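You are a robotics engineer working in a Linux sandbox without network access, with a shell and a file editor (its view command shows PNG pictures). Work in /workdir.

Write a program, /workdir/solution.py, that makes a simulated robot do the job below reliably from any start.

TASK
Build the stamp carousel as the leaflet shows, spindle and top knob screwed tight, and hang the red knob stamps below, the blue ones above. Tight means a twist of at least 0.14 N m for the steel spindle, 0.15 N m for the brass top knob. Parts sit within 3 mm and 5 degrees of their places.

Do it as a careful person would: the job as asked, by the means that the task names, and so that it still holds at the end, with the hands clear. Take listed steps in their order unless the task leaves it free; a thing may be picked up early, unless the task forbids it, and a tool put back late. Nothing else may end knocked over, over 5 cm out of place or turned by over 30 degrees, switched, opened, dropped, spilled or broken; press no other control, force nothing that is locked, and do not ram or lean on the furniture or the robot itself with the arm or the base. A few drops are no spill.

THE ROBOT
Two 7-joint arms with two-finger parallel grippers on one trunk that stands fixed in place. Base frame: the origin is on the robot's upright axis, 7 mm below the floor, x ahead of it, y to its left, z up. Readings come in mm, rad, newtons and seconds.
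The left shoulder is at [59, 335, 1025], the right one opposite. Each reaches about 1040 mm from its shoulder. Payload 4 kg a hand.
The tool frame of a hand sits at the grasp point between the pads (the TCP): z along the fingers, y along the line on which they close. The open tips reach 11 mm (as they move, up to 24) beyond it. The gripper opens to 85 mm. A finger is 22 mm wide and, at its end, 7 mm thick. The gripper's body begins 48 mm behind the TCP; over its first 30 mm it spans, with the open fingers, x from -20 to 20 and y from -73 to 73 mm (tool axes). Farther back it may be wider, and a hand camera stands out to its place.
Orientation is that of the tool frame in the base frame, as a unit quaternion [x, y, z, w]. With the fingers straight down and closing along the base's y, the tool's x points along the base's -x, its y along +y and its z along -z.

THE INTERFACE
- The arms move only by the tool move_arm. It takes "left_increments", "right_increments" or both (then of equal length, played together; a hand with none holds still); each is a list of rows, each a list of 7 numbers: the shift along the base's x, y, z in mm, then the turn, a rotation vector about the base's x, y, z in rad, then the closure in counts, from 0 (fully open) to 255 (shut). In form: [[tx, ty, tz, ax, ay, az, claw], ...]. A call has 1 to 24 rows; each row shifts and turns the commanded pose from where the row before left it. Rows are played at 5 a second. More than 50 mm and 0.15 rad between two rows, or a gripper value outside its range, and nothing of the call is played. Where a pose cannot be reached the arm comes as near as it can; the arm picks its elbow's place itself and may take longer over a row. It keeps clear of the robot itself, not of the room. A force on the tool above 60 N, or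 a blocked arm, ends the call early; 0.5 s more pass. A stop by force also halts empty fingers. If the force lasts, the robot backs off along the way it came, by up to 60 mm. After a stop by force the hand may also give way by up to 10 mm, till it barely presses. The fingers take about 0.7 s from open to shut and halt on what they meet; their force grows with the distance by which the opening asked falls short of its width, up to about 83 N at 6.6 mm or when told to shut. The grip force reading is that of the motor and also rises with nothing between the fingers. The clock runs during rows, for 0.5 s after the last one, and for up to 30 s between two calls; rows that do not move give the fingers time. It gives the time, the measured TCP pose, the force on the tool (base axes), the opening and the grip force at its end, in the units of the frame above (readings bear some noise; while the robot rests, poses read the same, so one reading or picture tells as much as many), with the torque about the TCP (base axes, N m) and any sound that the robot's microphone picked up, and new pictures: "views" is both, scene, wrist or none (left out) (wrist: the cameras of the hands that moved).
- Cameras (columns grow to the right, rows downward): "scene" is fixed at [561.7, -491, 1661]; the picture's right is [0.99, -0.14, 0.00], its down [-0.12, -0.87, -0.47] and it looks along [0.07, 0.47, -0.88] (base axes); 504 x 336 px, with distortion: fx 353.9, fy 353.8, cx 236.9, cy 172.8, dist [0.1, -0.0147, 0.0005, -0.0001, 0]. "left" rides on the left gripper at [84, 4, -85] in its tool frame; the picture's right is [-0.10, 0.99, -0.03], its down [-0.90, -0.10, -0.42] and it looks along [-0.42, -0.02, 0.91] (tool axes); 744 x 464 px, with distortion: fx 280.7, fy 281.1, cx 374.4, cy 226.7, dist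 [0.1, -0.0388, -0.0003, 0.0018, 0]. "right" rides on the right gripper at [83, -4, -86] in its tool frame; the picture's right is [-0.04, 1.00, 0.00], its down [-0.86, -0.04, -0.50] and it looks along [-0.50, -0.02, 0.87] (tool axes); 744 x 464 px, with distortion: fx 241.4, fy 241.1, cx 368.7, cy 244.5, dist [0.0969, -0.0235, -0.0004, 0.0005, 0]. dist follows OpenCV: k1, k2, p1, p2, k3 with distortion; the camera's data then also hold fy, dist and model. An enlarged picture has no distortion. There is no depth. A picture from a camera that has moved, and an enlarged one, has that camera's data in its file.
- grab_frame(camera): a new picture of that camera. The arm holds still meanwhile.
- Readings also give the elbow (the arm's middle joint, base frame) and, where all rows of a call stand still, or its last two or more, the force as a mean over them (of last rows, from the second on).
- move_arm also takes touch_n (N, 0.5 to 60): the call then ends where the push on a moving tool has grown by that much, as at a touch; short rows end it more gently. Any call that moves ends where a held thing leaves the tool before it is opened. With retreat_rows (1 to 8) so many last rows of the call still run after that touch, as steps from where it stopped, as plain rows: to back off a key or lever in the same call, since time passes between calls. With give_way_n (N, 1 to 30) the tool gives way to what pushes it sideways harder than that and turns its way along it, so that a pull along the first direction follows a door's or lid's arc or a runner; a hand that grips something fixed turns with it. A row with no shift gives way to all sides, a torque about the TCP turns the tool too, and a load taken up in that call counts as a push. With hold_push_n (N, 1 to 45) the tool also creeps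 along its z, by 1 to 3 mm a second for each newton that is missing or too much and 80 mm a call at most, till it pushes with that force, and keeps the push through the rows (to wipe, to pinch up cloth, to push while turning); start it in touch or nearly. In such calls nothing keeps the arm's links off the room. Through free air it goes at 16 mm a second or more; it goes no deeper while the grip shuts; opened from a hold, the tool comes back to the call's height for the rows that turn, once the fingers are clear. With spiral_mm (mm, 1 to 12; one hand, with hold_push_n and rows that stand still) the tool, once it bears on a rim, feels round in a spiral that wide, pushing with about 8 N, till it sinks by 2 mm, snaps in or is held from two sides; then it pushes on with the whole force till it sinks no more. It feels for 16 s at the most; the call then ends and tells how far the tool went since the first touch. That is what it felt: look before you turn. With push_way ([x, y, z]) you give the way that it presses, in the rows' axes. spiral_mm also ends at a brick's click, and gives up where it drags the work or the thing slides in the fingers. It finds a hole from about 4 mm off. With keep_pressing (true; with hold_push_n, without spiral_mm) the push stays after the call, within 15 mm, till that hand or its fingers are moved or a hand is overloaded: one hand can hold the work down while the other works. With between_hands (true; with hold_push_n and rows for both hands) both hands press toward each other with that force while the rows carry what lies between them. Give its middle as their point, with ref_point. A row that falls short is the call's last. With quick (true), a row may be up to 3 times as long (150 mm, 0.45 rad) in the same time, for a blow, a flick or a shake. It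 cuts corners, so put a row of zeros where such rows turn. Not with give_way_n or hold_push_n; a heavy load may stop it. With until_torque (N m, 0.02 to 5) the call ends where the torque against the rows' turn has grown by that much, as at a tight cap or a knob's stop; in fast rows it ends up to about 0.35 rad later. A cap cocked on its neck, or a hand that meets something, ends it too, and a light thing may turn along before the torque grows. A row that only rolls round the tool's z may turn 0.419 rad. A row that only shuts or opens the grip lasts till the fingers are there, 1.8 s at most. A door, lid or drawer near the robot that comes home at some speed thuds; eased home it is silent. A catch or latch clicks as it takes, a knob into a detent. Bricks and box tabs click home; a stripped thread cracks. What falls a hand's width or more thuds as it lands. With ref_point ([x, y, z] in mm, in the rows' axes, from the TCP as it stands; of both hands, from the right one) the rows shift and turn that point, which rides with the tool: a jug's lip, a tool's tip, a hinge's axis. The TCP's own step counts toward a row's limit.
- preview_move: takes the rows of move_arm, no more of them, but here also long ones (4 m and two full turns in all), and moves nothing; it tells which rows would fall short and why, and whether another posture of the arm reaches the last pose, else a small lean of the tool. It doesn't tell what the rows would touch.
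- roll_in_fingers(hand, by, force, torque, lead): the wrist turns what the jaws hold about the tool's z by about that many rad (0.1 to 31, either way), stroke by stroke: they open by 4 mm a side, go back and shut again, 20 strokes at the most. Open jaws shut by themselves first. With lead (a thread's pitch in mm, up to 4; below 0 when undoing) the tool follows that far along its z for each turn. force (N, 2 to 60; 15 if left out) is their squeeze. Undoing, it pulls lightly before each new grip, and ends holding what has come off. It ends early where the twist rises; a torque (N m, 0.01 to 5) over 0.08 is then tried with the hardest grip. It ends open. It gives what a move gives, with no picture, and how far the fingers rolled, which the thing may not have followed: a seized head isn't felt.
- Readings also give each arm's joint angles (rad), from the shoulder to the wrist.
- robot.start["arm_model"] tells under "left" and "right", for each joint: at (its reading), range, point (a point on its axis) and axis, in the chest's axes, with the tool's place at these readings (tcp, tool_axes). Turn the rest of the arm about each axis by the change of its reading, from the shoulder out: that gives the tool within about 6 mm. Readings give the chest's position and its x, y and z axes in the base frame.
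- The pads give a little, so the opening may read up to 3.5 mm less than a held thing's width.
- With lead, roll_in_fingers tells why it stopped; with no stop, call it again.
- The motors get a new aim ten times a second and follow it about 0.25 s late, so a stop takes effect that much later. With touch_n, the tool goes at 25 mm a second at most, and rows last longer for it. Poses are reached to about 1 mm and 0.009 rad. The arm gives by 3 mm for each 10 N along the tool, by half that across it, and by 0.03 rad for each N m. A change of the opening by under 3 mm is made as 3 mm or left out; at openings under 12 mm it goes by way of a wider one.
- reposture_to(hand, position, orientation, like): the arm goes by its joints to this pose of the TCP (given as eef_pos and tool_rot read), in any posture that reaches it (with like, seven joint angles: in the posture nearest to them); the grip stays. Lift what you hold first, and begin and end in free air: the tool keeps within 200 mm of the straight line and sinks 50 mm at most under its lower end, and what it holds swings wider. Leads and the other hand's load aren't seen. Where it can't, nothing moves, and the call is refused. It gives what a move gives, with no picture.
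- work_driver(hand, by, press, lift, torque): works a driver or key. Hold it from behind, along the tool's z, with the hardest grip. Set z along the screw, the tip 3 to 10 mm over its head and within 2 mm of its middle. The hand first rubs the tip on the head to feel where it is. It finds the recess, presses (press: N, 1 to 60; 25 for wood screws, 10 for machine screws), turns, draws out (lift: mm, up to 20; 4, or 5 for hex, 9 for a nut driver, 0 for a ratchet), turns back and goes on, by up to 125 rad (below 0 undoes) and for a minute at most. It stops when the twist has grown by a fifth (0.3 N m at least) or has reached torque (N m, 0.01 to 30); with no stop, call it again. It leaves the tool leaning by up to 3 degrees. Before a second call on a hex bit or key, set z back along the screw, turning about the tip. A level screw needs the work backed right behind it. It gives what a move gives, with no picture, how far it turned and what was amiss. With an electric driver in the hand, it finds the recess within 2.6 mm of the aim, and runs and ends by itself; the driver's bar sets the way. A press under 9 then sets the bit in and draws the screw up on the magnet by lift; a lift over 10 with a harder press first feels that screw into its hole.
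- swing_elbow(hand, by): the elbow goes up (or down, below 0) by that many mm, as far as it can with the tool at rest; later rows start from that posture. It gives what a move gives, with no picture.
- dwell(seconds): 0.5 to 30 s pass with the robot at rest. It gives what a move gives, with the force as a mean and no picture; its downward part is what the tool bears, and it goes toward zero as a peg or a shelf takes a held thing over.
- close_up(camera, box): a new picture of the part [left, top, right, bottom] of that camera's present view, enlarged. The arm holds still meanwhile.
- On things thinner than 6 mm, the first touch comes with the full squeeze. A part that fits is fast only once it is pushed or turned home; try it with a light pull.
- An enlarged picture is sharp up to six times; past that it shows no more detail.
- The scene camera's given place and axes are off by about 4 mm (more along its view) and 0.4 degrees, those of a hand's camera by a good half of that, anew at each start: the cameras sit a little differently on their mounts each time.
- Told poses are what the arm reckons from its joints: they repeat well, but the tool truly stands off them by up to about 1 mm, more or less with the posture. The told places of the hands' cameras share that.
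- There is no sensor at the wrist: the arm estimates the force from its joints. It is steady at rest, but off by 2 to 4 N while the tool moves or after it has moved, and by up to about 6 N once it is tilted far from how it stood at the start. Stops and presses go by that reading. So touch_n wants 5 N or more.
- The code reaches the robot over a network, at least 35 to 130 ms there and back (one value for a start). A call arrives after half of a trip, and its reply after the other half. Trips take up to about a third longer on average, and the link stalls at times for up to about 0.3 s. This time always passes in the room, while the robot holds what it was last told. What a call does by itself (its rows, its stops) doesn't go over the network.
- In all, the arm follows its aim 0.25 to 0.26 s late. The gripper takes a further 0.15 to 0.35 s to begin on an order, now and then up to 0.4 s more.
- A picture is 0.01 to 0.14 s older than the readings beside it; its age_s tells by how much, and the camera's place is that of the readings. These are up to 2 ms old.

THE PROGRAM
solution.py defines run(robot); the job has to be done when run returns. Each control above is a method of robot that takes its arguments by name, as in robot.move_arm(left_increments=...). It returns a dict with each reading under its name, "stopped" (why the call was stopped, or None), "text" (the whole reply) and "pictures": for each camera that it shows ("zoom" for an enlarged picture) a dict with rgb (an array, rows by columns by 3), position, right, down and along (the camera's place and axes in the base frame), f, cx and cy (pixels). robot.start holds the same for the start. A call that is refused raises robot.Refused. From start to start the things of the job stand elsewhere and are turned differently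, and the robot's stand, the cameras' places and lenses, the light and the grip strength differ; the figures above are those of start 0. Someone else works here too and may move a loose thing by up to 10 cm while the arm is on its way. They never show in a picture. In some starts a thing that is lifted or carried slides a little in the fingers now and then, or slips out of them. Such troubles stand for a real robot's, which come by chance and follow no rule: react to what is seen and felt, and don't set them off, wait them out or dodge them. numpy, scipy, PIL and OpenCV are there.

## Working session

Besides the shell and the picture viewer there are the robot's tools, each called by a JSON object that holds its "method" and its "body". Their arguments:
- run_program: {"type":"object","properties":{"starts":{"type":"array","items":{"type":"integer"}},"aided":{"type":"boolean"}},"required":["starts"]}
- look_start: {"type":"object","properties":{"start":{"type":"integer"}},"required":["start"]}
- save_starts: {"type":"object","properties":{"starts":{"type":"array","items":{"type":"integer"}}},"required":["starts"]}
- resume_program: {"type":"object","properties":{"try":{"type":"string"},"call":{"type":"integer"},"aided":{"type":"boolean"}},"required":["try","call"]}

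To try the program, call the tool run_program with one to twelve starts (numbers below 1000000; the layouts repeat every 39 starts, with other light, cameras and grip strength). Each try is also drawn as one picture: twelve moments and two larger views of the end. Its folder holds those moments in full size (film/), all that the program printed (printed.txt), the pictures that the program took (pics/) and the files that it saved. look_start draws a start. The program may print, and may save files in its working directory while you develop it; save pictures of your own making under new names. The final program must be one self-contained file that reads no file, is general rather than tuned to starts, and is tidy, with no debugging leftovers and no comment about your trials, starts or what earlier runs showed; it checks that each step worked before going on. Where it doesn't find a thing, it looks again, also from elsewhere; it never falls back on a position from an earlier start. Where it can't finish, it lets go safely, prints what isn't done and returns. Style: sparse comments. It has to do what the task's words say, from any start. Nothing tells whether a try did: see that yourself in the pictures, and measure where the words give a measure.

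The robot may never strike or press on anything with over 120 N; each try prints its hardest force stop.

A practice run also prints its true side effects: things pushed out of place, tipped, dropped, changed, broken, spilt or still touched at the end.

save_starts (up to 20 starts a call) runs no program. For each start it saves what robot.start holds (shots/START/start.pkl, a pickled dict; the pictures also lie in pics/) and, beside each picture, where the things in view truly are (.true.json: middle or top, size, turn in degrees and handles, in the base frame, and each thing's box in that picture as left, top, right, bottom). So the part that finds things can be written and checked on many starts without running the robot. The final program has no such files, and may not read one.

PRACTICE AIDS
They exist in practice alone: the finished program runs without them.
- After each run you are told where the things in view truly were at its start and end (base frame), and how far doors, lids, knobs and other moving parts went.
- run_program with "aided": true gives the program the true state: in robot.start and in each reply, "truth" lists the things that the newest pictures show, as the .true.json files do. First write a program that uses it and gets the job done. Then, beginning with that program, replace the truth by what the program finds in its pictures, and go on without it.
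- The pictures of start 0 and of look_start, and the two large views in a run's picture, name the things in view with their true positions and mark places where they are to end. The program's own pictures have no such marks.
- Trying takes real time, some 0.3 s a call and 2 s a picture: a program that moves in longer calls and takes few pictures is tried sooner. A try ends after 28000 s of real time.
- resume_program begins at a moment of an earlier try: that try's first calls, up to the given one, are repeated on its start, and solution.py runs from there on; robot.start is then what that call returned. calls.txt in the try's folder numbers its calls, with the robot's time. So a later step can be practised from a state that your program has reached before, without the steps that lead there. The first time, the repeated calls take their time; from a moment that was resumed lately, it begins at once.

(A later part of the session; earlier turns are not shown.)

{"method": "run_program", "body": {"starts": [167,168,169,170,171,172,173,174,175,176]}}

```text
start 167: the program ran to its end; ended at 1175 s after 516 calls; force stops 0; side effects: none; picture: runs/036_start167/film.png
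truly, at the start (base frame, mm): iron carousel foot middle [497.0, 76.0, 764.0], turned -95.0 degrees; brass spacer tube middle [373.0, -54.0, 772.0], turned 98.0 degrees; large slotted wheel middle [504.0, 451.0, 757.0], turned 178.0 degrees; red knob stamp middle [303.0, 150.0, 769.0], turned 135.0 degrees; red knob stamp middle [509.0, -267.0, 769.0], turned 96.0 degrees; red knob stamp middle [594.0, 64.0, 777.0], turned 48.0 degrees; red knob stamp middle [346.0, 75.0, 777.0], turned -1.0 degrees; red knob stamp middle [608.0, -154.0, 777.0], turned 19.0 degrees; black spacer tube middle [611.0, 160.0, 776.0], turned 27.0 degrees; small slotted wheel middle [330.0, 328.0, 759.0], turned -77.0 degrees; blue knob stamp middle [315.0, -1.0, 769.0], turned 94.0 degrees; blue knob stamp middle [362.0, 3.0, 777.0], turned 136.0 degrees; blue knob stamp middle [432.0, -51.0, 777.0], turned -73.0 degrees; blue knob stamp middle [560.0, 6.0, 777.0], turned 10.0 degrees; steel spindle middle [579.0, 233.0, 837.0], turned -50.0 degrees; brass top knob middle [494.0, 260.0, 760.0], turned 168.0 degrees
truly, at the end (base frame, mm): iron carousel foot middle [497.0, 76.0, 764.0], turned -96.0 degrees; brass spacer tube middle [497.0, 76.0, 811.0], turned 95.0 degrees; large slotted wheel middle [497.0, 76.0, 846.0], turned -127.0 degrees; red knob stamp middle [552.0, 93.0, 825.0], turned -178.0 degrees; red knob stamp middle [529.0, 28.0, 825.0], turned 55.0 degrees; red knob stamp middle [499.0, 133.0, 825.0], turned 78.0 degrees; red knob stamp middle [443.0, 95.0, 825.0], turned 12.0 degrees; red knob stamp middle [463.0, 30.0, 825.0], turned 11.0 degrees; black spacer tube middle [497.0, 76.0, 887.0], turned -21.0 degrees; small slotted wheel middle [497.0, 76.0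, 927.0], turned -110.0 degrees; blue knob stamp middle [461.0, 88.0, 906.0], turned 134.0 degrees; blue knob stamp middle [532.0, 63.0, 906.0], turned -168.0 degrees; blue knob stamp middle [510.0, 111.0, 906.0], turned -122.0 degrees; blue knob stamp middle [484.0, 40.0, 906.0], turned 5.0 degrees; steel spindle middle [497.0, 76.0, 859.0], turned 10.0 degrees; brass top knob middle [497.0, 76.0, 951.0], turned -150.0 degrees
The carousel is built and all stamps hang on it.

start 168: the program ran to its end; ended at 1092 s after 501 calls; force stops 0; side effects: none; picture: runs/036_start168/film.png
truly, at the start (base frame, mm): iron carousel foot middle [432.0, 133.0, 773.0], turned 3.0 degrees; brass spacer tube middle [605.0, 180.0, 780.0], turned -79.0 degrees; large slotted wheel middle [615.0, 272.0, 767.0], turned 19.0 degrees; red knob stamp middle [561.0, 140.0, 785.0], turned 70.0 degrees; red knob stamp middle [669.0, -260.0, 785.0], turned -19.0 degrees; red knob stamp middle [593.0, -186.0, 785.0], turned 168.0 degrees; red knob stamp middle [724.0, -217.0, 778.0], turned 113.0 degrees; red knob stamp middle [647.0, -64.0, 785.0], turned -109.0 degrees; black spacer tube middle [629.0, 58.0, 785.0], turned 106.0 degrees; small slotted wheel middle [450.0, 302.0, 767.0], turned 97.0 degrees; blue knob stamp middle [682.0, 115.0, 785.0], turned 3.0 degrees; blue knob stamp middle [639.0, -107.0, 785.0], turned -3.0 degrees; blue knob stamp middle [494.0, -323.0, 761.0], turned 0.0 degrees; blue knob stamp middle [530.0, -155.0, 785.0], turned -46.0 degrees; steel spindle middle [664.0, 162.0, 844.0], turned 74.0 degrees; brass top knob middle [384.0, 16.0, 761.0], turned -123.0 degrees
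truly, at the end (base frame, mm): iron carousel foot middle [432.0, 133.0, 773.0], turned -11.0 degrees; brass spacer tube middle [431.0, 134.0, 819.0], turned 0.0 degrees; large slotted wheel middle [432.0, 133.0, 854.0], turned 99.0 degrees; red knob stamp middle [483.0, 159.0, 833.0], turned 82.0 degrees; red knob stamp middle [406.0, 82.0, 833.0], turned -1.0 degrees; red knob stamp middle [472.0, 93.0, 833.0], turned -132.0 degrees; red knob stamp middle [374.0, 143.0, 833.0], turned 119.0 degrees; red knob stamp middle [423.0, 190.0, 833.0], turned 155.0 degrees; black spacer tube middle [432.0, 133.0, 894.0], turned 82.0 degrees; small slotted wheel middle [432.0, 133.0, 934.0], turned 81.0 degrees; blue knob stamp middle [437.0, 170.0, 913.0], turned -66.0 degrees; blue knob stamp middle [394.0, 139.0, 913.0], turned -42.0 degrees; blue knob stamp middle [468.0, 127.0, 913.0], turned -119.0 degrees; blue knob stamp middle [426.0, 96.0, 913.0], turned -10.0 degrees; steel spindle middle [432.0, 133.0, 867.0], turned -96.0 degrees; brass top knob middle [432.0, 133.0, 958.0], turned 118.0 degrees
Setback: the brass tube did not go on.
The carousel is built and all stamps hang on it.

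start 169: the program ran to its end; ended at 1183 s after 485 calls; force stops 0; side effects: none; picture: runs/036_start169/film.png
truly, at the start (base frame, mm): iron carousel foot middle [486.0, 67.0, 763.0], turned -84.0 degrees; brass spacer tube middle [366.0, 204.0, 771.0], turned 50.0 degrees; large slotted wheel middle [542.0, 291.0, 757.0], turned -44.0 degrees; red knob stamp middle [346.0, -184.0, 768.0], turned -1.0 degrees; red knob stamp middle [472.0, -127.0, 776.0], turned -77.0 degrees; red knob stamp middle [350.0, -12.0, 773.0], turned 44.0 degrees; red knob stamp middle [345.0, 73.0, 772.0], turned -78.0 degrees; red knob stamp middle [655.0, 26.0, 776.0], turned 143.0 degrees; black spacer tube middle [611.0, 83.0, 775.0], turned 99.0 degrees; small slotted wheel middle [413.0, 399.0, 756.0], turned 105.0 degrees; blue knob stamp middle [511.0, -63.0, 776.0], turned 55.0 degrees; blue knob stamp middle [479.0, -32.0, 776.0], turned 58.0 degrees; blue knob stamp middle [398.0, -190.0, 776.0], turned -120.0 degrees; blue knob stamp middle [549.0, -303.0, 768.0], turned 51.0 degrees; steel spindle middle [594.0, 167.0, 836.0], turned -10.0 degrees; brass top knob middle [369.0, 113.0, 758.0], turned -4.0 degrees
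truly, at the end (base frame, mm): iron carousel foot middle [485.0, 68.0, 763.0], turned -95.0 degrees; brass spacer tube middle [485.0, 69.0, 810.0], turned 28.0 degrees; large slotted wheel middle [485.0, 69.0, 846.0], turned -55.0 degrees; red knob stamp middle [518.0, 21.0, 825.0], turned -70.0 degrees; red knob stamp middle [450.0, 22.0, 825.0], turned -40.0 degrees; red knob stamp middle [486.0, 127.0, 825.0], turned 118.0 degrees; red knob stamp middle [430.0, 88.0, 825.0], turned -23.0 degrees; red knob stamp middle [540.0, 85.0, 825.0], turned 144.0 degrees; black spacer tube middle [485.0, 69.0, 886.0], turned 76.0 degrees; small slotted wheel middle [485.0, 68.0, 927.0], turned 53.0 degrees; blue knob stamp middle [454.0, 92.0, 905.0], turned 77.0 degrees; blue knob stamp middle [508.0, 99.0, 905.0], turned -175.0 degrees; blue knob stamp middle [462.0, 38.0, 905.0], turned -113.0 degrees; blue knob stamp middle [516.0, 46.0, 905.0], turned -17.0 degrees; steel spindle middle [485.0, 68.0, 858.0], turned -141.0 degrees; brass top knob middle [485.0, 68.0, 951.0], turned 19.0 degrees
The carousel is built and all stamps hang on it.

start 170: the program ran to its end; ended at 1198 s after 547 calls; force stops 0; side effects: none; picture: runs/036_start170/film.png
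truly, at the start (base frame, mm): iron carousel foot middle [423.0, -81.0, 773.0], turned -97.0 degrees; brass spacer tube middle [434.0, -209.0, 781.0], turned -156.0 degrees; large slotted wheel middle [550.0, 254.0, 768.0], turned 76.0 degrees; red knob stamp middle [378.0, -356.0, 786.0], turned 46.0 degrees; red knob stamp middle [243.0, 15.0, 778.0], turned 176.0 degrees; red knob stamp middle [445.0, -431.0, 778.0], turned 16.0 degrees; red knob stamp middle [311.0, -31.0, 786.0], turned -106.0 degrees; red knob stamp middle [379.0, -235.0, 786.0], turned -74.0 degrees; black spacer tube middle [594.0, -27.0, 763.0], turned 90.0 degrees; blue knob stamp middle [514.0, -123.0, 786.0], turned 14.0 degrees; blue knob stamp middle [325.0, -291.0, 786.0], turned 139.0 degrees; blue knob stamp middle [554.0, -58.0, 786.0], turned -150.0 degrees; blue knob stamp middle [310.0, -351.0, 786.0], turned -74.0 degrees; steel spindle middle [516.0, 25.0, 846.0], turned 91.0 degrees; brass top knob middle [239.0, -89.0, 761.0], turned 44.0 degrees; leaflet middle [712.0, -78.0, 882.0], turned -95.0 degrees
truly, at the end (base frame, mm): iron carousel foot middle [422.0, -82.0, 773.0], turned -98.0 degrees; brass spacer tube middle [423.0, -82.0, 820.0], turned -127.0 degrees; large slotted wheel middle [422.0, -82.0, 856.0], turned 22.0 degrees; red knob stamp middle [419.0, -25.0, 835.0], turned 63.0 degrees; red knob stamp middle [392.0, -131.0, 835.0], turned 112.0 degrees; red knob stamp middle [476.0, -60.0, 835.0], turned 68.0 degrees; red knob stamp middle [367.0, -68.0, 835.0], turned 165.0 degrees; red knob stamp middle [459.0, -126.0, 835.0], turned -36.0 degrees; black spacer tube middle [422.0, -82.0, 896.0], turned 19.0 degrees; small slotted wheel middle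 [422.0, -82.0, 936.0], turned -14.0 degrees; blue knob stamp middle [386.0, -72.0, 915.0], turned -180.0 degrees; blue knob stamp middle [413.0, -119.0, 915.0], turned 170.0 degrees; blue knob stamp middle [460.0, -91.0, 915.0], turned 151.0 degrees; blue knob stamp middle [432.0, -45.0, 915.0], turned -42.0 degrees; steel spindle middle [422.0, -82.0, 868.0], turned -39.0 degrees; brass top knob middle [422.0, -82.0, 960.0], turned -146.0 degrees
The carousel is built and all stamps hang on it.

start 171: the program ran to its end; ended at 1196 s after 536 calls; force stops 0; side effects: none; picture: runs/036_start171/film.png
truly, at the start (base frame, mm): iron carousel foot middle [499.0, -47.0, 762.0], turned -4.0 degrees; brass spacer tube middle [389.0, -224.0, 770.0], turned 38.0 degrees; large slotted wheel middle [626.0, 295.0, 756.0], turned -12.0 degrees; red knob stamp middle [406.0, -282.0, 775.0], turned 138.0 degrees; red knob stamp middle [547.0, -357.0, 775.0], turned -77.0 degrees; red knob stamp middle [590.0, -239.0, 775.0], turned 92.0 degrees; red knob stamp middle [391.0, -336.0, 775.0], turned -124.0 degrees; red knob stamp middle [286.0, -283.0, 771.0], turned -85.0 degrees; black spacer tube middle [308.0, 74.0, 767.0], turned 46.0 degrees; small slotted wheel middle [399.0, 321.0, 756.0], turned -179.0 degrees; blue knob stamp middle [605.0, -325.0, 775.0], turned -57.0 degrees; blue knob stamp middle [320.0, -89.0, 775.0], turned -81.0 degrees; blue knob stamp middle [385.0, -50.0, 775.0], turned -135.0 degrees; blue knob stamp middle [519.0, -143.0, 775.0], turned -22.0 degrees; steel spindle middle [593.0, 115.0, 837.0], turned -176.0 degrees; brass top knob middle [333.0, 35.0, 757.0], turned 109.0 degrees
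truly, at the end (base frame, mm): iron carousel foot middle [499.0, -47.0, 762.0], turned -4.0 degrees; brass spacer tube middle [499.0, -48.0, 810.0], turned 14.0 degrees; large slotted wheel middle [498.0, -47.0, 847.0], turned -63.0 degrees; red knob stamp middle [457.0, -90.0, 826.0], turned 123.0 degrees; red knob stamp middle [558.0, -38.0, 826.0], turned -39.0 degrees; red knob stamp middle [526.0, -101.0, 826.0], turned 134.0 degrees; red knob stamp middle [508.0, 12.0, 826.0], turned -118.0 degrees; red knob stamp middle [445.0, -20.0, 826.0], turned 22.0 degrees; black spacer tube middle [498.0, -48.0, 889.0], turned 52.0 degrees; small slotted wheel middle [498.0, -47.0, 931.0], turned 99.0 degrees; blue knob stamp middle [459.0, -53.0, 909.0], turned -63.0 degrees; blue knob stamp middle [537.0, -41.0, 909.0], turned -147.0 degrees; blue knob stamp middle [492.0, -7.0, 909.0], turned 142.0 degrees; blue knob stamp middle [504.0, -86.0, 909.0], turned -10.0 degrees; steel spindle middle [499.0, -47.0, 861.0], turned -95.0 degrees; brass top knob middle [499.0, -47.0, 957.0], turned 163.0 degrees
Setback: the part left the fingers.
The carousel is built and all stamps hang on it.

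start 172: the program ran to its end; ended at 1021 s after 443 calls; force stops 0; side effects: none; picture: runs/036_start172/film.png
truly, at the start (base frame, mm): iron carousel foot middle [503.0, -59.0, 771.0], turned 171.0 degrees; brass spacer tube middle [376.0, -140.0, 779.0], turned 136.0 degrees; large slotted wheel middle [555.0, 256.0, 765.0], turned 149.0 degrees; red knob stamp middle [320.0, -275.0, 784.0], turned -32.0 degrees; red knob stamp middle [435.0, -176.0, 784.0], turned 16.0 degrees; red knob stamp middle [301.0, -347.0, 784.0], turned -113.0 degrees; red knob stamp middle [592.0, -437.0, 776.0], turned -70.0 degrees; red knob stamp middle [530.0, -319.0, 784.0], turned 172.0 degrees; black spacer tube middle [346.0, -56.0, 784.0], turned -90.0 degrees; small slotted wheel middle [387.0, 267.0, 765.0], turned -2.0 degrees; blue knob stamp middle [378.0, -283.0, 784.0], turned -4.0 degrees; blue knob stamp middle [581.0, -359.0, 784.0], turned -179.0 degrees; blue knob stamp middle [400.0, -384.0, 784.0], turned -145.0 degrees; blue knob stamp middle [635.0, 61.0, 784.0], turned -156.0 degrees; steel spindle middle [579.0, 30.0, 846.0], turned -27.0 degrees; brass top knob middle [429.0, 127.0, 766.0], turned 155.0 degrees
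truly, at the end (base frame, mm): iron carousel foot middle [504.0, -59.0, 771.0], turned 163.0 degrees; brass spacer tube middle [504.0, -59.0, 820.0], turned 114.0 degrees; large slotted wheel middle [504.0, -59.0, 857.0], turned 140.0 degrees; red knob stamp middle [518.0, -117.0, 835.0], turned -18.0 degrees; red knob stamp middle [453.0, -91.0, 835.0], turned 33.0 degrees; red knob stamp middle [526.0, -4.0, 835.0], turned -44.0 degrees; red knob stamp middle [563.0, -63.0, 835.0], turned -28.0 degrees; red knob stamp middle [458.0, -21.0, 835.0], turned 134.0 degrees; black spacer tube middle [504.0, -59.0, 898.0], turned -143.0 degrees; small slotted wheel middle [504.0, -59.0, 940.0], turned -22.0 degrees; blue knob stamp middle [488.0, -96.0, 918.0], turned 19.0 degrees; blue knob stamp middle [518.0, -22.0, 918.0], turned -124.0 degrees; blue knob stamp middle [540.0, -74.0, 918.0], turned -2.0 degrees; blue knob stamp middle [467.0, -45.0, 918.0], turned -148.0 degrees; steel spindle middle [504.0, -59.0, 870.0], turned 148.0 degrees; brass top knob middle [504.0, -59.0, 965.0], turned -29.0 degrees
The carousel is built and all stamps hang on it.

start 173: the program ran to its end; ended at 1278 s after 643 calls; force stops 0; side effects: none; picture: runs/036_start173/film.png
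truly, at the start (base frame, mm): iron carousel foot middle [551.0, 13.0, 756.0], turned -93.0 degrees; brass spacer tube middle [621.0, 143.0, 764.0], turned 40.0 degrees; large slotted wheel middle [526.0, 257.0, 750.0], turned 38.0 degrees; red knob stamp middle [440.0, -350.0, 770.0], turned -147.0 degrees; red knob stamp middle [694.0, -258.0, 766.0], turned 89.0 degrees; red knob stamp middle [647.0, -74.0, 770.0], turned 107.0 degrees; red knob stamp middle [590.0, -331.0, 770.0], turned 115.0 degrees; red knob stamp middle [375.0, -308.0, 770.0], turned -112.0 degrees; black spacer tube middle [408.0, 35.0, 769.0], turned -141.0 degrees; small slotted wheel middle [327.0, 249.0, 750.0], turned 74.0 degrees; blue knob stamp middle [349.0, -11.0, 770.0], turned 109.0 degrees; blue knob stamp middle [394.0, -92.0, 770.0], turned 8.0 degrees; blue knob stamp middle [443.0, -27.0, 770.0], turned -91.0 degrees; blue knob stamp middle [582.0, -85.0, 770.0], turned 85.0 degrees; steel spindle middle [597.0, 98.0, 832.0], turned -28.0 degrees; brass top knob middle [321.0, -189.0, 744.0], turned -85.0 degrees
truly, at the end (base frame, mm): iron carousel foot middle [552.0, 15.0, 756.0], turned -108.0 degrees; brass spacer tube middle [552.0, 14.0, 805.0], turned 26.0 degrees; large slotted wheel middle [552.0, 14.0, 842.0], turned 29.0 degrees; red knob stamp middle [596.0, -26.0, 820.0], turned -175.0 degrees; red knob stamp middle [540.0, 73.0, 820.0], turned 39.0 degrees; red knob stamp middle [605.0, 44.0, 820.0], turned 60.0 degrees; red knob stamp middle [527.0, -40.0, 820.0], turned 136.0 degrees; red knob stamp middle [492.0, 21.0, 820.0], turned -120.0 degrees; black spacer tube middle [552.0, 15.0, 885.0], turned -139.0 degrees; small slotted wheel middle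 [552.0, 14.0, 927.0], turned -7.0 degrees; blue knob stamp middle [557.0, 54.0, 905.0], turned 88.0 degrees; blue knob stamp middle [547.0, -26.0, 905.0], turned 28.0 degrees; blue knob stamp middle [591.0, 9.0, 905.0], turned 159.0 degrees; blue knob stamp middle [513.0, 19.0, 905.0], turned -34.0 degrees; steel spindle middle [552.0, 15.0, 856.0], turned -128.0 degrees; brass top knob middle [552.0, 15.0, 952.0], turned 23.0 degrees
Setback: the knob is not where it was.
The carousel is built and all stamps hang on it.

start 174: the program ran to its end; ended at 1064 s after 452 calls; force stops 0; side effects: none; picture: runs/036_start174/film.png
truly, at the start (base frame, mm): iron carousel foot middle [531.0, 53.0, 763.0], turned -97.0 degrees; brass spacer tube middle [454.0, 157.0, 770.0], turned -8.0 degrees; large slotted wheel middle [511.0, 287.0, 757.0], turned -123.0 degrees; red knob stamp middle [625.0, -279.0, 775.0], turned 86.0 degrees; red knob stamp middle [314.0, -11.0, 775.0], turned -140.0 degrees; red knob stamp middle [370.0, -247.0, 775.0], turned -27.0 degrees; red knob stamp middle [506.0, -133.0, 775.0], turned -132.0 degrees; red knob stamp middle [307.0, -270.0, 771.0], turned 90.0 degrees; black spacer tube middle [278.0, 112.0, 767.0], turned -39.0 degrees; small slotted wheel middle [336.0, 302.0, 757.0], turned -36.0 degrees; blue knob stamp middle [349.0, -176.0, 775.0], turned -56.0 degrees; blue knob stamp middle [546.0, -338.0, 768.0], turned -116.0 degrees; blue knob stamp middle [421.0, -241.0, 775.0], turned 98.0 degrees; blue knob stamp middle [385.0, -97.0, 775.0], turned -4.0 degrees; steel spindle middle [556.0, 143.0, 837.0], turned -68.0 degrees; brass top knob middle [315.0, 40.0, 758.0], turned 41.0 degrees
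truly, at the end (base frame, mm): iron carousel foot middle [531.0, 54.0, 763.0], turned -98.0 degrees; brass spacer tube middle [531.0, 53.0, 811.0], turned 18.0 degrees; large slotted wheel middle [531.0, 54.0, 847.0], turned -120.0 degrees; red knob stamp middle [501.0, 3.0, 825.0], turned 101.0 degrees; red knob stamp middle [526.0, 112.0, 825.0], turned -119.0 degrees; red knob stamp middle [473.0, 67.0, 825.0], turned -41.0 degrees; red knob stamp middle [570.0, 9.0, 825.0], turned -75.0 degrees; red knob stamp middle [585.0, 77.0, 825.0], turned 83.0 degrees; black spacer tube middle [531.0, 54.0, 888.0], turned -15.0 degrees; small slotted wheel middle [531.0, 54.0, 930.0], turned -103.0 degrees; blue knob stamp middle [569.0, 45.0, 908.0], turned 6.0 degrees; blue knob stamp middle [522.0, 16.0, 908.0], turned -53.0 degrees; blue knob stamp middle [493.0, 62.0, 908.0], turned 41.0 degrees; blue knob stamp middle [539.0, 91.0, 908.0], turned 149.0 degrees; steel spindle middle [531.0, 54.0, 860.0], turned 116.0 degrees; brass top knob middle [531.0, 54.0, 955.0], turned -95.0 degrees
The carousel is built and all stamps hang on it.

start 175: the program ran to its end; ended at 1218 s after 528 calls; force stops 0; side effects: none; picture: runs/036_start175/film.png
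truly, at the start (base frame, mm): iron carousel foot middle [465.0, -11.0, 761.0], turned 112.0 degrees; brass spacer tube middle [317.0, -93.0, 761.0], turned -145.0 degrees; large slotted wheel middle [559.0, 397.0, 753.0], turned -141.0 degrees; red knob stamp middle [352.0, 67.0, 774.0], turned 69.0 degrees; red knob stamp middle [305.0, 114.0, 770.0], turned 137.0 degrees; red knob stamp middle [492.0, -180.0, 774.0], turned -110.0 degrees; red knob stamp middle [576.0, -253.0, 774.0], turned -44.0 degrees; red knob stamp middle [595.0, 16.0, 774.0], turned -114.0 degrees; black spacer tube middle [327.0, 386.0, 766.0], turned 130.0 degrees; small slotted wheel middle [369.0, 291.0, 755.0], turned -82.0 degrees; blue knob stamp middle [419.0, 207.0, 774.0], turned 114.0 degrees; blue knob stamp middle [642.0, -272.0, 774.0], turned -174.0 degrees; blue knob stamp middle [318.0, -183.0, 766.0], turned -111.0 degrees; blue knob stamp middle [430.0, -363.0, 749.0], turned 179.0 degrees; steel spindle middle [562.0, 173.0, 835.0], turned -75.0 degrees; brass top knob middle [313.0, -2.0, 748.0], turned 4.0 degrees
truly, at the end (base frame, mm): iron carousel foot middle [465.0, -11.0, 761.0], turned 112.0 degrees; brass spacer tube middle [465.0, -10.0, 809.0], turned -115.0 degrees; large slotted wheel middle [465.0, -11.0, 846.0], turned -175.0 degrees; red knob stamp middle [442.0, 44.0, 824.0], turned 122.0 degrees; red knob stamp middle [510.0, 28.0, 824.0], turned 134.0 degrees; red knob stamp middle [406.0, -16.0, 824.0], turned -120.0 degrees; red knob stamp middle [451.0, -68.0, 824.0], turned 32.0 degrees; red knob stamp middle [515.0, -42.0, 824.0], turned -146.0 degrees; black spacer tube middle [465.0, -10.0, 887.0], turned 54.0 degrees; small slotted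 wheel middle [465.0, -11.0, 928.0], turned -121.0 degrees; blue knob stamp middle [431.0, 10.0, 907.0], turned 128.0 degrees; blue knob stamp middle [444.0, -44.0, 907.0], turned -130.0 degrees; blue knob stamp middle [497.0, -31.0, 907.0], turned -21.0 degrees; blue knob stamp middle [485.0, 22.0, 907.0], turned -4.0 degrees; steel spindle middle [465.0, -11.0, 859.0], turned -59.0 degrees; brass top knob middle [465.0, -11.0, 954.0], turned 51.0 degrees
Setback: the brass tube is not where it was.
The carousel is built and all stamps hang on it.

start 176: the program ran to its end; ended at 1068 s after 441 calls; force stops 0; side effects: none; picture: runs/036_start176/film.png
truly, at the start (base frame, mm): iron carousel foot middle [417.0, 27.0, 771.0], turned 89.0 degrees; brass spacer tube middle [471.0, 141.0, 779.0], turned -110.0 degrees; large slotted wheel middle [584.0, 306.0, 765.0], turned 26.0 degrees; red knob stamp middle [560.0, -147.0, 784.0], turned 117.0 degrees; red knob stamp middle [434.0, -238.0, 784.0], turned -24.0 degrees; red knob stamp middle [566.0, -50.0, 784.0], turned -44.0 degrees; red knob stamp middle [519.0, -248.0, 784.0], turned -118.0 degrees; red knob stamp middle [343.0, -284.0, 776.0], turned 36.0 degrees; black spacer tube middle [354.0, 151.0, 776.0], turned -38.0 degrees; small slotted wheel middle [393.0, 389.0, 765.0], turned -123.0 degrees; blue knob stamp middle [612.0, 26.0, 784.0], turned 13.0 degrees; blue knob stamp middle [334.0, -118.0, 776.0], turned 32.0 degrees; blue knob stamp middle [455.0, -126.0, 784.0], turned 139.0 degrees; blue knob stamp middle [619.0, 147.0, 784.0], turned 40.0 degrees; steel spindle middle [608.0, 188.0, 844.0], turned -26.0 degrees; brass top knob middle [655.0, 90.0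, 766.0], turned -54.0 degrees
truly, at the end (base frame, mm): iron carousel foot middle [417.0, 27.0, 771.0], turned 89.0 degrees; brass spacer tube middle [417.0, 27.0, 818.0], turned -125.0 degrees; large slotted wheel middle [417.0, 27.0, 854.0], turned 95.0 degrees; red knob stamp middle [454.0, -17.0, 833.0], turned 158.0 degrees; red knob stamp middle [470.0, 50.0, 833.0], turned 0.0 degrees; red knob stamp middle [412.0, 86.0, 833.0], turned -54.0 degrees; red knob stamp middle [387.0, -23.0, 833.0], turned -59.0 degrees; red knob stamp middle [360.0, 40.0, 833.0], turned 22.0 degrees; black spacer tube middle [417.0, 27.0, 895.0], turned -38.0 degrees; small slotted wheel middle [417.0, 27.0, 935.0], turned -139.0 degrees; blue knob stamp middle [446.0, 52.0, 914.0], turned 98.0 degrees; blue knob stamp middle [442.0, -2.0, 914.0], turned -107.0 degrees; blue knob stamp middle [388.0, 2.0, 914.0], turned 135.0 degrees; blue knob stamp middle [392.0, 56.0, 914.0], turned 22.0 degrees; steel spindle middle [417.0, 27.0, 867.0], turned 109.0 degrees; brass top knob middle [417.0, 27.0, 960.0], turned 127.0 degrees
The carousel is built and all stamps hang on it.
```

{"method": "run_program", "body": {"starts": [177,178,179,180,181,182,183,184,185]}}

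```text
start 177: the program ran to its end; ended at 1011 s after 466 calls; force stops 0; side effects: none; picture: runs/037_start177/film.png
truly, at the start (base frame, mm): iron carousel foot middle [527.0, -10.0, 772.0], turned -106.0 degrees; brass spacer tube middle [501.0, -187.0, 779.0], turned 146.0 degrees; large slotted wheel middle [623.0, 361.0, 764.0], turned 177.0 degrees; red knob stamp middle [471.0, -114.0, 784.0], turned -89.0 degrees; red knob stamp middle [372.0, 22.0, 784.0], turned 32.0 degrees; red knob stamp middle [391.0, -222.0, 784.0], turned -150.0 degrees; red knob stamp middle [342.0, -266.0, 777.0], turned -95.0 degrees; red knob stamp middle [550.0, -228.0, 784.0], turned 138.0 degrees; black spacer tube middle [667.0, 40.0, 784.0], turned -178.0 degrees; small slotted wheel middle [395.0, 223.0, 766.0], turned -139.0 degrees; blue knob stamp middle [640.0, -89.0, 784.0], turned -66.0 degrees; blue knob stamp middle [368.0, -349.0, 777.0], turned -56.0 degrees; blue knob stamp middle [621.0, -165.0, 784.0], turned 89.0 degrees; blue knob stamp middle [665.0, -252.0, 784.0], turned 77.0 degrees; steel spindle middle [624.0, 143.0, 846.0], turned -25.0 degrees; brass top knob middle [416.0, 92.0, 767.0], turned 142.0 degrees
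truly, at the end (base frame, mm): iron carousel foot middle [527.0, -10.0, 772.0], turned -114.0 degrees; brass spacer tube middle [527.0, -10.0, 819.0], turned 18.0 degrees; large slotted wheel middle [527.0, -10.0, 856.0], turned -92.0 degrees; red knob stamp middle [471.0, -26.0, 834.0], turned -82.0 degrees; red knob stamp middle [564.0, 37.0, 834.0], turned 9.0 degrees; red knob stamp middle [583.0, -30.0, 834.0], turned -170.0 degrees; red knob stamp middle [495.0, 39.0, 834.0], turned -62.0 degrees; red knob stamp middle [526.0, -69.0, 834.0], turned 151.0 degrees; black spacer tube middle [527.0, -10.0, 897.0], turned 144.0 degrees; small slotted wheel middle [527.0, -10.0, 938.0], turned -147.0 degrees; blue knob stamp middle [549.0, -42.0, 917.0], turned -137.0 degrees; blue knob stamp middle [559.0, 13.0, 917.0], turned -52.0 degrees; blue knob stamp middle [495.0, -31.0, 917.0], turned 92.0 degrees; blue knob stamp middle [506.0, 23.0, 917.0], turned -175.0 degrees; steel spindle middle [527.0, -10.0, 869.0], turned -45.0 degrees; brass top knob middle [527.0, -10.0, 963.0], turned 179.0 degrees
The carousel is built and all stamps hang on it.

start 178: the program ran to its end; ended at 1268 s after 591 calls; force stops 0; side effects: none; picture: runs/037_start178/film.png
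truly, at the start (base frame, mm): iron carousel foot middle [384.0, 42.0, 760.0], turned -160.0 degrees; brass spacer tube middle [425.0, 203.0, 768.0], turned 54.0 degrees; large slotted wheel middle [448.0, 409.0, 754.0], turned -87.0 degrees; red knob stamp middle [490.0, 211.0, 774.0], turned -3.0 degrees; red knob stamp middle [299.0, -58.0, 769.0], turned -97.0 degrees; red knob stamp middle [456.0, -153.0, 774.0], turned -138.0 degrees; red knob stamp middle [588.0, 46.0, 774.0], turned -31.0 degrees; red knob stamp middle [600.0, -175.0, 774.0], turned -142.0 degrees; black spacer tube middle [511.0, 255.0, 773.0], turned -56.0 degrees; small slotted wheel middle [608.0, 368.0, 754.0], turned -25.0 degrees; blue knob stamp middle [555.0, -249.0, 774.0], turned -91.0 degrees; blue knob stamp middle [528.0, -200.0, 774.0], turned -135.0 degrees; blue knob stamp middle [411.0, -263.0, 774.0], turned -100.0 degrees; steel spindle middle [595.0, 169.0, 836.0], turned 149.0 degrees; brass top knob middle [377.0, 214.0, 755.0], turned 175.0 degrees; green project board middle [493.0, 52.0, 745.0], turned -96.0 degrees
truly, at the end (base frame, mm): iron carousel foot middle [384.0, 43.0, 760.0], turned -161.0 degrees; brass spacer tube middle [384.0, 43.0, 809.0], turned 39.0 degrees; large slotted wheel middle [384.0, 42.0, 846.0], turned -149.0 degrees; red knob stamp middle [338.0, 82.0, 824.0], turned -29.0 degrees; red knob stamp middle [443.0, 37.0, 824.0], turned -77.0 degrees; red knob stamp middle [332.0, 11.0, 824.0], turned -108.0 degrees; red knob stamp middle [407.0, 98.0, 824.0], turned -69.0 degrees; red knob stamp middle [398.0, -17.0, 824.0], turned -114.0 degrees; black spacer tube middle [384.0, 43.0, 888.0], turned -103.0 degrees; small slotted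 wheel middle [384.0, 42.0, 930.0], turned -78.0 degrees; blue knob stamp middle [392.0, 4.0, 908.0], turned -44.0 degrees; blue knob stamp middle [376.0, 81.0, 908.0], turned -63.0 degrees; blue knob stamp middle [423.0, 51.0, 908.0], turned 155.0 degrees; blue knob stamp middle [345.0, 34.0, 908.0], turned -133.0 degrees; steel spindle middle [384.0, 43.0, 859.0], turned -68.0 degrees; brass top knob middle [384.0, 43.0, 956.0], turned -27.0 degrees
Setback: the part left the fingers.
Setback: the part left the fingers.
The carousel is built and all stamps hang on it.

start 179: the program ran to its end; ended at 982 s after 460 calls; force stops 0; side effects: none; picture: runs/037_start179/film.png
truly, at the start (base frame, mm): iron carousel foot middle [452.0, -57.0, 774.0], turned -72.0 degrees; brass spacer tube middle [472.0, -273.0, 782.0], turned 83.0 degrees; large slotted wheel middle [557.0, 297.0, 768.0], turned -116.0 degrees; red knob stamp middle [387.0, -202.0, 788.0], turned -22.0 degrees; red knob stamp middle [531.0, -125.0, 788.0], turned -160.0 degrees; red knob stamp middle [547.0, -201.0, 788.0], turned 95.0 degrees; red knob stamp middle [540.0, -289.0, 788.0], turned 171.0 degrees; red knob stamp middle [560.0, -22.0, 788.0], turned 162.0 degrees; black spacer tube middle [415.0, 248.0, 787.0], turned 60.0 degrees; small slotted wheel middle [305.0, 208.0, 768.0], turned -114.0 degrees; blue knob stamp middle [511.0, -356.0, 788.0], turned 54.0 degrees; blue knob stamp middle [310.0, -49.0, 788.0], turned 117.0 degrees; blue knob stamp middle [303.0, -140.0, 788.0], turned -99.0 degrees; blue knob stamp middle [448.0, -220.0, 788.0], turned -23.0 degrees; steel spindle middle [551.0, 72.0, 851.0], turned -96.0 degrees; brass top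 knob middle [321.0, 104.0, 769.0], turned 149.0 degrees
truly, at the end (base frame, mm): iron carousel foot middle [452.0, -57.0, 774.0], turned -72.0 degrees; brass spacer tube middle [452.0, -57.0, 824.0], turned -8.0 degrees; large slotted wheel middle [452.0, -57.0, 862.0], turned -150.0 degrees; red knob stamp middle [406.0, -16.0, 839.0], turned -64.0 degrees; red knob stamp middle [513.0, -64.0, 839.0], turned -174.0 degrees; red knob stamp middle [399.0, -87.0, 839.0], turned 140.0 degrees; red knob stamp middle [464.0, -117.0, 839.0], turned -162.0 degrees; red knob stamp middle [477.0, -1.0, 839.0], turned 78.0 degrees; black spacer tube middle [452.0, -57.0, 905.0], turned 0.0 degrees; small slotted wheel middle [452.0, -57.0, 948.0], turned -168.0 degrees; blue knob stamp middle [511.0, -356.0, 788.0], turned 54.0 degrees; blue knob stamp middle [310.0, -49.0, 788.0], turned 117.0 degrees; blue knob stamp middle [302.0, -140.0, 788.0], turned -99.0 degrees; blue knob stamp middle [448.0, -220.0, 788.0], turned -23.0 degrees; steel spindle middle [452.0, -57.0, 875.0], turned -129.0 degrees
Setback: the brass tube is not where it was.
Setback: the brass tube cannot be placed as it is held.
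Setback: the red stamp is no longer in the hand.
Setback: the knob is not on the carousel.
Stopped: no loose knob was found.
Not done: the knob is not on; 4 of the blue stamps are not in place.

start 180: the program ran to its end; ended at 1229 s after 525 calls; force stops 0; side effects: none; picture: runs/037_start180/film.png
truly, at the start (base frame, mm): iron carousel foot middle [550.0, 38.0, 759.0], turned -96.0 degrees; brass spacer tube middle [401.0, 153.0, 767.0], turned 109.0 degrees; large slotted wheel middle [546.0, 311.0, 754.0], turned 83.0 degrees; red knob stamp middle [406.0, -260.0, 772.0], turned 132.0 degrees; red knob stamp middle [400.0, 80.0, 772.0], turned -112.0 degrees; red knob stamp middle [558.0, -175.0, 772.0], turned -20.0 degrees; red knob stamp middle [422.0, -31.0, 772.0], turned -38.0 degrees; red knob stamp middle [455.0, -269.0, 772.0], turned -6.0 degrees; black spacer tube middle [515.0, 116.0, 771.0], turned 81.0 degrees; small slotted wheel middle [353.0, 271.0, 754.0], turned -153.0 degrees; blue knob stamp middle [352.0, -264.0, 772.0], turned 145.0 degrees; blue knob stamp middle [370.0, -207.0, 772.0], turned -103.0 degrees; blue knob stamp middle [578.0, -230.0, 772.0], turned 116.0 degrees; blue knob stamp middle [464.0, -369.0, 747.0], turned -7.0 degrees; steel spindle middle [570.0, 147.0, 831.0], turned 179.0 degrees; brass top knob middle [483.0, 203.0, 755.0], turned 172.0 degrees
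truly, at the end (base frame, mm): iron carousel foot middle [550.0, 39.0, 759.0], turned -107.0 degrees; brass spacer tube middle [550.0, 39.0, 805.0], turned 128.0 degrees; large slotted wheel middle [550.0, 39.0, 841.0], turned 168.0 degrees; red knob stamp middle [495.0, 50.0, 820.0], turned 120.0 degrees; red knob stamp middle [543.0, 95.0, 820.0], turned -106.0 degrees; red knob stamp middle [522.0, -11.0, 820.0], turned -36.0 degrees; red knob stamp middle [602.0, 62.0, 820.0], turned 1.0 degrees; red knob stamp middle [589.0, -3.0, 820.0], turned 84.0 degrees; black spacer tube middle [550.0, 38.0, 880.0], turned -49.0 degrees; small slotted wheel middle [550.0, 38.0, 920.0], turned 151.0 degrees; blue knob stamp middle [518.0, 57.0, 899.0], turned -109.0 degrees; blue knob stamp middle [532.0, 5.0, 899.0], turned -87.0 degrees; blue knob stamp middle [583.0, 20.0, 899.0], turned 57.0 degrees; blue knob stamp middle [568.0, 71.0, 899.0], turned 63.0 degrees; steel spindle middle [550.0, 39.0, 853.0], turned -102.0 degrees; brass top knob middle [550.0, 39.0, 944.0], turned -108.0 degrees
Setback: the red stamp is not where it was.
The carousel is built and all stamps hang on it.

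start 181: the program ran to its end; ended at 1029 s after 460 calls; force stops 0; side effects: none; picture: runs/037_start181/film.png
truly, at the start (base frame, mm): iron carousel foot middle [488.0, 141.0, 765.0], turned -71.0 degrees; brass spacer tube middle [497.0, 39.0, 773.0], turned -54.0 degrees; large slotted wheel middle [532.0, 455.0, 759.0], turned -149.0 degrees; red knob stamp middle [355.0, -84.0, 774.0], turned 33.0 degrees; red knob stamp middle [646.0, -116.0, 778.0], turned 50.0 degrees; red knob stamp middle [410.0, -199.0, 778.0], turned 174.0 degrees; red knob stamp middle [385.0, 134.0, 778.0], turned 42.0 degrees; red knob stamp middle [621.0, 92.0, 778.0], turned 31.0 degrees; black spacer tube middle [668.0, 61.0, 778.0], turned 140.0 degrees; small slotted wheel middle [378.0, 423.0, 759.0], turned 71.0 degrees; blue knob stamp middle [555.0, -194.0, 778.0], turned 81.0 degrees; blue knob stamp middle [559.0, -14.0, 778.0], turned 9.0 degrees; blue knob stamp middle [456.0, -82.0, 778.0], turned 105.0 degrees; blue knob stamp middle [501.0, -183.0, 778.0], turned 141.0 degrees; steel spindle middle [606.0, 268.0, 840.0], turned 58.0 degrees; brass top knob middle [651.0, 220.0, 760.0], turned -1.0 degrees
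truly, at the end (base frame, mm): iron carousel foot middle [488.0, 142.0, 765.0], turned -89.0 degrees; brass spacer tube middle [488.0, 143.0, 814.0], turned -177.0 degrees; large slotted wheel middle [488.0, 143.0, 851.0], turned -78.0 degrees; red knob stamp middle [548.0, 137.0, 829.0], turned 85.0 degrees; red knob stamp middle [500.0, 84.0, 829.0], turned 92.0 degrees; red knob stamp middle [436.0, 112.0, 829.0], turned -173.0 degrees; red knob stamp middle [512.0, 197.0, 829.0], turned 138.0 degrees; red knob stamp middle [444.0, 182.0, 829.0], turned -11.0 degrees; black spacer tube middle [488.0, 143.0, 892.0], turned 153.0 degrees; small slotted wheel middle [488.0, 143.0, 934.0], turned 30.0 degrees; blue knob stamp middle [454.0, 123.0, 912.0], turned 82.0 degrees; blue knob stamp middle [522.0, 162.0, 912.0], turned -96.0 degrees; blue knob stamp middle [468.0, 177.0, 912.0], turned 106.0 degrees; blue knob stamp middle [508.0, 109.0, 912.0], turned -143.0 degrees; steel spindle middle [488.0, 142.0, 864.0], turned -173.0 degrees; brass top knob middle [488.0, 142.0, 959.0], turned 157.0 degrees
The carousel is built and all stamps hang on it.

start 182: the program ran to its end; ended at 465 s after 207 calls; force stops 0; side effects: none; picture: runs/037_start182/film.png
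truly, at the start (base frame, mm): iron carousel foot middle [526.0, -42.0, 762.0], turned -104.0 degrees; brass spacer tube middle [625.0, -230.0, 770.0], turned -3.0 degrees; large slotted wheel middle [648.0, 259.0, 756.0], turned -65.0 degrees; red knob stamp middle [533.0, -279.0, 775.0], turned 62.0 degrees; red knob stamp middle [384.0, -75.0, 775.0], turned 69.0 degrees; red knob stamp middle [464.0, -330.0, 775.0], turned 54.0 degrees; red knob stamp middle [541.0, -345.0, 775.0], turned 67.0 degrees; red knob stamp middle [370.0, 12.0, 775.0], turned -16.0 degrees; black spacer tube middle [618.0, -100.0, 775.0], turned 166.0 degrees; small slotted wheel middle [417.0, 226.0, 756.0], turned -10.0 degrees; blue knob stamp middle [666.0, -18.0, 775.0], turned 176.0 degrees; blue knob stamp middle [596.0, 79.0, 775.0], turned 10.0 degrees; blue knob stamp middle [421.0, -359.0, 775.0], turned 43.0 degrees; blue knob stamp middle [402.0, -207.0, 775.0], turned 129.0 degrees; steel spindle middle [651.0, 94.0, 838.0], turned 40.0 degrees; brass top knob middle [460.0, 75.0, 757.0], turned 144.0 degrees
truly, at the end (base frame, mm): iron carousel foot middle [526.0, -42.0, 762.0], turned -104.0 degrees; brass spacer tube middle [625.0, -230.0, 770.0], turned -3.0 degrees; large slotted wheel middle [648.0, 259.0, 756.0], turned -65.0 degrees; red knob stamp middle [533.0, -279.0, 775.0], turned 62.0 degrees; red knob stamp middle [384.0, -75.0, 775.0], turned 69.0 degrees; red knob stamp middle [464.0, -330.0, 775.0], turned 54.0 degrees; red knob stamp middle [541.0, -345.0, 775.0], turned 67.0 degrees; red knob stamp middle [370.0, 12.0, 775.0], turned -16.0 degrees; black spacer tube middle [618.0, -100.0, 775.0], turned 166.0 degrees; small slotted wheel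 middle [417.0, 226.0, 756.0], turned -10.0 degrees; blue knob stamp middle [674.0, -26.0, 775.0], turned 169.0 degrees; blue knob stamp middle [596.0, 79.0, 775.0], turned 10.0 degrees; blue knob stamp middle [421.0, -359.0, 775.0], turned 43.0 degrees; blue knob stamp middle [402.0, -207.0, 775.0], turned 129.0 degrees; steel spindle middle [620.0, -65.0, 753.0], turned 141.0 degrees; brass top knob middle [460.0, 75.0, 757.0], turned 144.0 degrees
Setback: the spindle is not on the carousel.
Stopped: no loose spindle was found.
Not done: the spindle is not on; the brass tube is not on; the large wheel is not on; the black tube is not on; the small wheel is not on; the knob is not on; 5 of the red stamps are not in place; 4 of the blue stamps are not in place.

start 183: the program ran to its end; ended at 1094 s after 489 calls; force stops 0; side effects: none; picture: runs/037_start183/film.png
truly, at the start (base frame, mm): iron carousel foot middle [382.0, 24.0, 767.0], turned 10.0 degrees; brass spacer tube middle [512.0, 220.0, 774.0], turned 66.0 degrees; large slotted wheel middle [532.0, 326.0, 761.0], turned 102.0 degrees; red knob stamp middle [622.0, -216.0, 780.0], turned 6.0 degrees; red knob stamp middle [519.0, -41.0, 780.0], turned 124.0 degrees; red knob stamp middle [623.0, -66.0, 780.0], turned -152.0 degrees; red knob stamp middle [431.0, -134.0, 780.0], turned 121.0 degrees; red knob stamp middle [461.0, -268.0, 780.0], turned 140.0 degrees; black spacer tube middle [507.0, -4.0, 779.0], turned 138.0 degrees; small slotted wheel middle [384.0, 247.0, 761.0], turned 14.0 degrees; blue knob stamp middle [317.0, -152.0, 772.0], turned -103.0 degrees; blue knob stamp middle [402.0, -234.0, 780.0], turned -71.0 degrees; blue knob stamp middle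 [606.0, 115.0, 780.0], turned 3.0 degrees; blue knob stamp middle [618.0, -145.0, 780.0], turned -50.0 degrees; steel spindle middle [572.0, 200.0, 843.0], turned 55.0 degrees; brass top knob middle [485.0, 69.0, 762.0], turned -73.0 degrees
truly, at the end (base frame, mm): iron carousel foot middle [382.0, 24.0, 767.0], turned 9.0 degrees; brass spacer tube middle [382.0, 24.0, 816.0], turned 6.0 degrees; large slotted wheel middle [382.0, 24.0, 853.0], turned 62.0 degrees; red knob stamp middle [327.0, -4.0, 831.0], turned 33.0 degrees; red knob stamp middle [410.0, 77.0, 831.0], turned 97.0 degrees; red knob stamp middle [340.0, 67.0, 831.0], turned 177.0 degrees; red knob stamp middle [391.0, -36.0, 831.0], turned 130.0 degrees; red knob stamp middle [442.0, 14.0, 831.0], turned -124.0 degrees; black spacer tube middle [382.0, 24.0, 896.0], turned 108.0 degrees; small slotted wheel middle [382.0, 24.0, 938.0], turned -9.0 degrees; blue knob stamp middle [342.0, 30.0, 916.0], turned -173.0 degrees; blue knob stamp middle [376.0, -16.0, 916.0], turned -35.0 degrees; blue knob stamp middle [389.0, 64.0, 916.0], turned -66.0 degrees; blue knob stamp middle [421.0, 18.0, 916.0], turned 91.0 degrees; steel spindle middle [382.0, 24.0, 867.0], turned 74.0 degrees; brass top knob middle [382.0, 24.0, 964.0], turned -112.0 degrees
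The carousel is built and all stamps hang on it.

start 184: the program ran to its end; ended at 1485 s after 680 calls; force stops 0; side effects: none; picture: runs/037_start184/film.png
truly, at the start (base frame, mm): iron carousel foot middle [492.0, 71.0, 769.0], turned -41.0 degrees; brass spacer tube middle [542.0, -12.0, 776.0], turned -133.0 degrees; large slotted wheel middle [586.0, 403.0, 764.0], turned 136.0 degrees; red knob stamp middle [352.0, 134.0, 774.0], turned 109.0 degrees; red knob stamp middle [377.0, -243.0, 778.0], turned 136.0 degrees; red knob stamp middle [523.0, -78.0, 782.0], turned -46.0 degrees; red knob stamp middle [659.0, -5.0, 782.0], turned 67.0 degrees; red knob stamp middle [422.0, -49.0, 782.0], turned 169.0 degrees; black spacer tube middle [372.0, 443.0, 774.0], turned -40.0 degrees; small slotted wheel middle [382.0, 333.0, 764.0], turned 80.0 degrees; blue knob stamp middle [553.0, -188.0, 782.0], turned 134.0 degrees; blue knob stamp middle [611.0, -102.0, 782.0], turned 149.0 degrees; blue knob stamp middle [473.0, -194.0, 782.0], turned -65.0 degrees; blue knob stamp middle [666.0, -176.0, 782.0], turned 60.0 degrees; steel spindle middle [631.0, 198.0, 841.0], turned 123.0 degrees; brass top knob middle [601.0, 72.0, 764.0], turned -90.0 degrees
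truly, at the end (base frame, mm): iron carousel foot middle [492.0, 72.0, 769.0], turned -48.0 degrees; brass spacer tube middle [492.0, 72.0, 815.0], turned -155.0 degrees; large slotted wheel middle [492.0, 72.0, 851.0], turned 102.0 degrees; red knob stamp middle [435.0, 78.0, 830.0], turned 118.0 degrees; red knob stamp middle [534.0, 34.0, 830.0], turned -74.0 degrees; red knob stamp middle [469.0, 20.0, 830.0], turned -55.0 degrees; red knob stamp middle [541.0, 101.0, 830.0], turned 84.0 degrees; red knob stamp middle [480.0, 129.0, 830.0], turned -168.0 degrees; black spacer tube middle [492.0, 72.0, 890.0], turned -93.0 degrees; small slotted wheel middle [492.0, 72.0, 930.0], turned 49.0 degrees; blue knob stamp middle [468.0, 44.0, 909.0], turned 151.0 degrees; blue knob stamp middle [517.0, 101.0, 909.0], turned 94.0 degrees; blue knob stamp middle [520.0, 48.0, 909.0], turned 29.0 degrees; blue knob stamp middle [464.0, 96.0, 909.0], turned 96.0 degrees; steel spindle middle [492.0, 72.0, 863.0], turned -105.0 degrees; brass top knob middle [492.0, 72.0, 954.0], turned 42.0 degrees
Setback: the large wheel is not on the carousel.
Setback: the part left the fingers.
Setback: the small wheel is not on the carousel.
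Setback: the knob is not where it was.
Setback: the part left the fingers.
The carousel is built and all stamps hang on it.

start 185: the program ran to its end; ended at 1425 s after 648 calls; force stops 0; side effects: none; picture: runs/037_start185/film.png
truly, at the start (base frame, mm): iron carousel foot middle [633.0, 3.0, 771.0], turned 92.0 degrees; brass spacer tube middle [406.0, 74.0, 779.0], turned 49.0 degrees; large slotted wheel middle [566.0, 312.0, 765.0], turned 36.0 degrees; red knob stamp middle [399.0, 19.0, 785.0], turned -1.0 degrees; red knob stamp middle [365.0, -153.0, 785.0], turned 53.0 degrees; red knob stamp middle [354.0, -56.0, 781.0], turned -105.0 degrees; red knob stamp middle [373.0, -253.0, 785.0], turned 23.0 degrees; red knob stamp middle [582.0, -307.0, 785.0], turned -32.0 degrees; black spacer tube middle [413.0, -113.0, 784.0], turned 147.0 degrees; small slotted wheel middle [405.0, 322.0, 765.0], turned 9.0 degrees; blue knob stamp middle [464.0, 100.0, 785.0], turned -1.0 degrees; blue knob stamp middle [606.0, -225.0, 785.0], turned 149.0 degrees; blue knob stamp middle [433.0, -158.0, 785.0], turned 70.0 degrees; blue knob stamp middle [449.0, -279.0, 785.0], turned -55.0 degrees; steel spindle middle [659.0, 128.0, 849.0], turned -105.0 degrees; brass top knob middle [467.0, 180.0, 766.0], turned -23.0 degrees
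truly, at the end (base frame, mm): iron carousel foot middle [633.0, 4.0, 771.0], turned 88.0 degrees; brass spacer tube middle [633.0, 4.0, 821.0], turned 90.0 degrees; large slotted wheel middle [633.0, 4.0, 859.0], turned 44.0 degrees; red knob stamp middle [606.0, 59.0, 837.0], turned 25.0 degrees; red knob stamp middle [623.0, -57.0, 837.0], turned 43.0 degrees; red knob stamp middle [677.0, 48.0, 837.0], turned -16.0 degrees; red knob stamp middle [688.0, -24.0, 837.0], turned 145.0 degrees; red knob stamp middle [572.0, -5.0, 837.0], turned -10.0 degrees; black spacer tube middle [633.0, 4.0, 902.0], turned -157.0 degrees; small slotted wheel middle [633.0, 4.0, 945.0], turned -45.0 degrees; blue knob stamp middle [604.0, 32.0, 923.0], turned -1.0 degrees; blue knob stamp middle [662.0, 33.0, 923.0], turned -55.0 degrees; blue knob stamp middle [662.0, -25.0, 923.0], turned -80.0 degrees; blue knob stamp middle [604.0, -25.0, 923.0], turned -40.0 degrees; steel spindle middle [633.0, 4.0, 873.0], turned -80.0 degrees; brass top knob middle [633.0, 4.0, 971.0], turned 89.0 degrees
Setback: the part left the fingers.
Setback: the small wheel is not on the carousel.
Setback: the knob is not where it was.
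Setback: the part left the fingers.
The carousel is built and all stamps hang on it.
```

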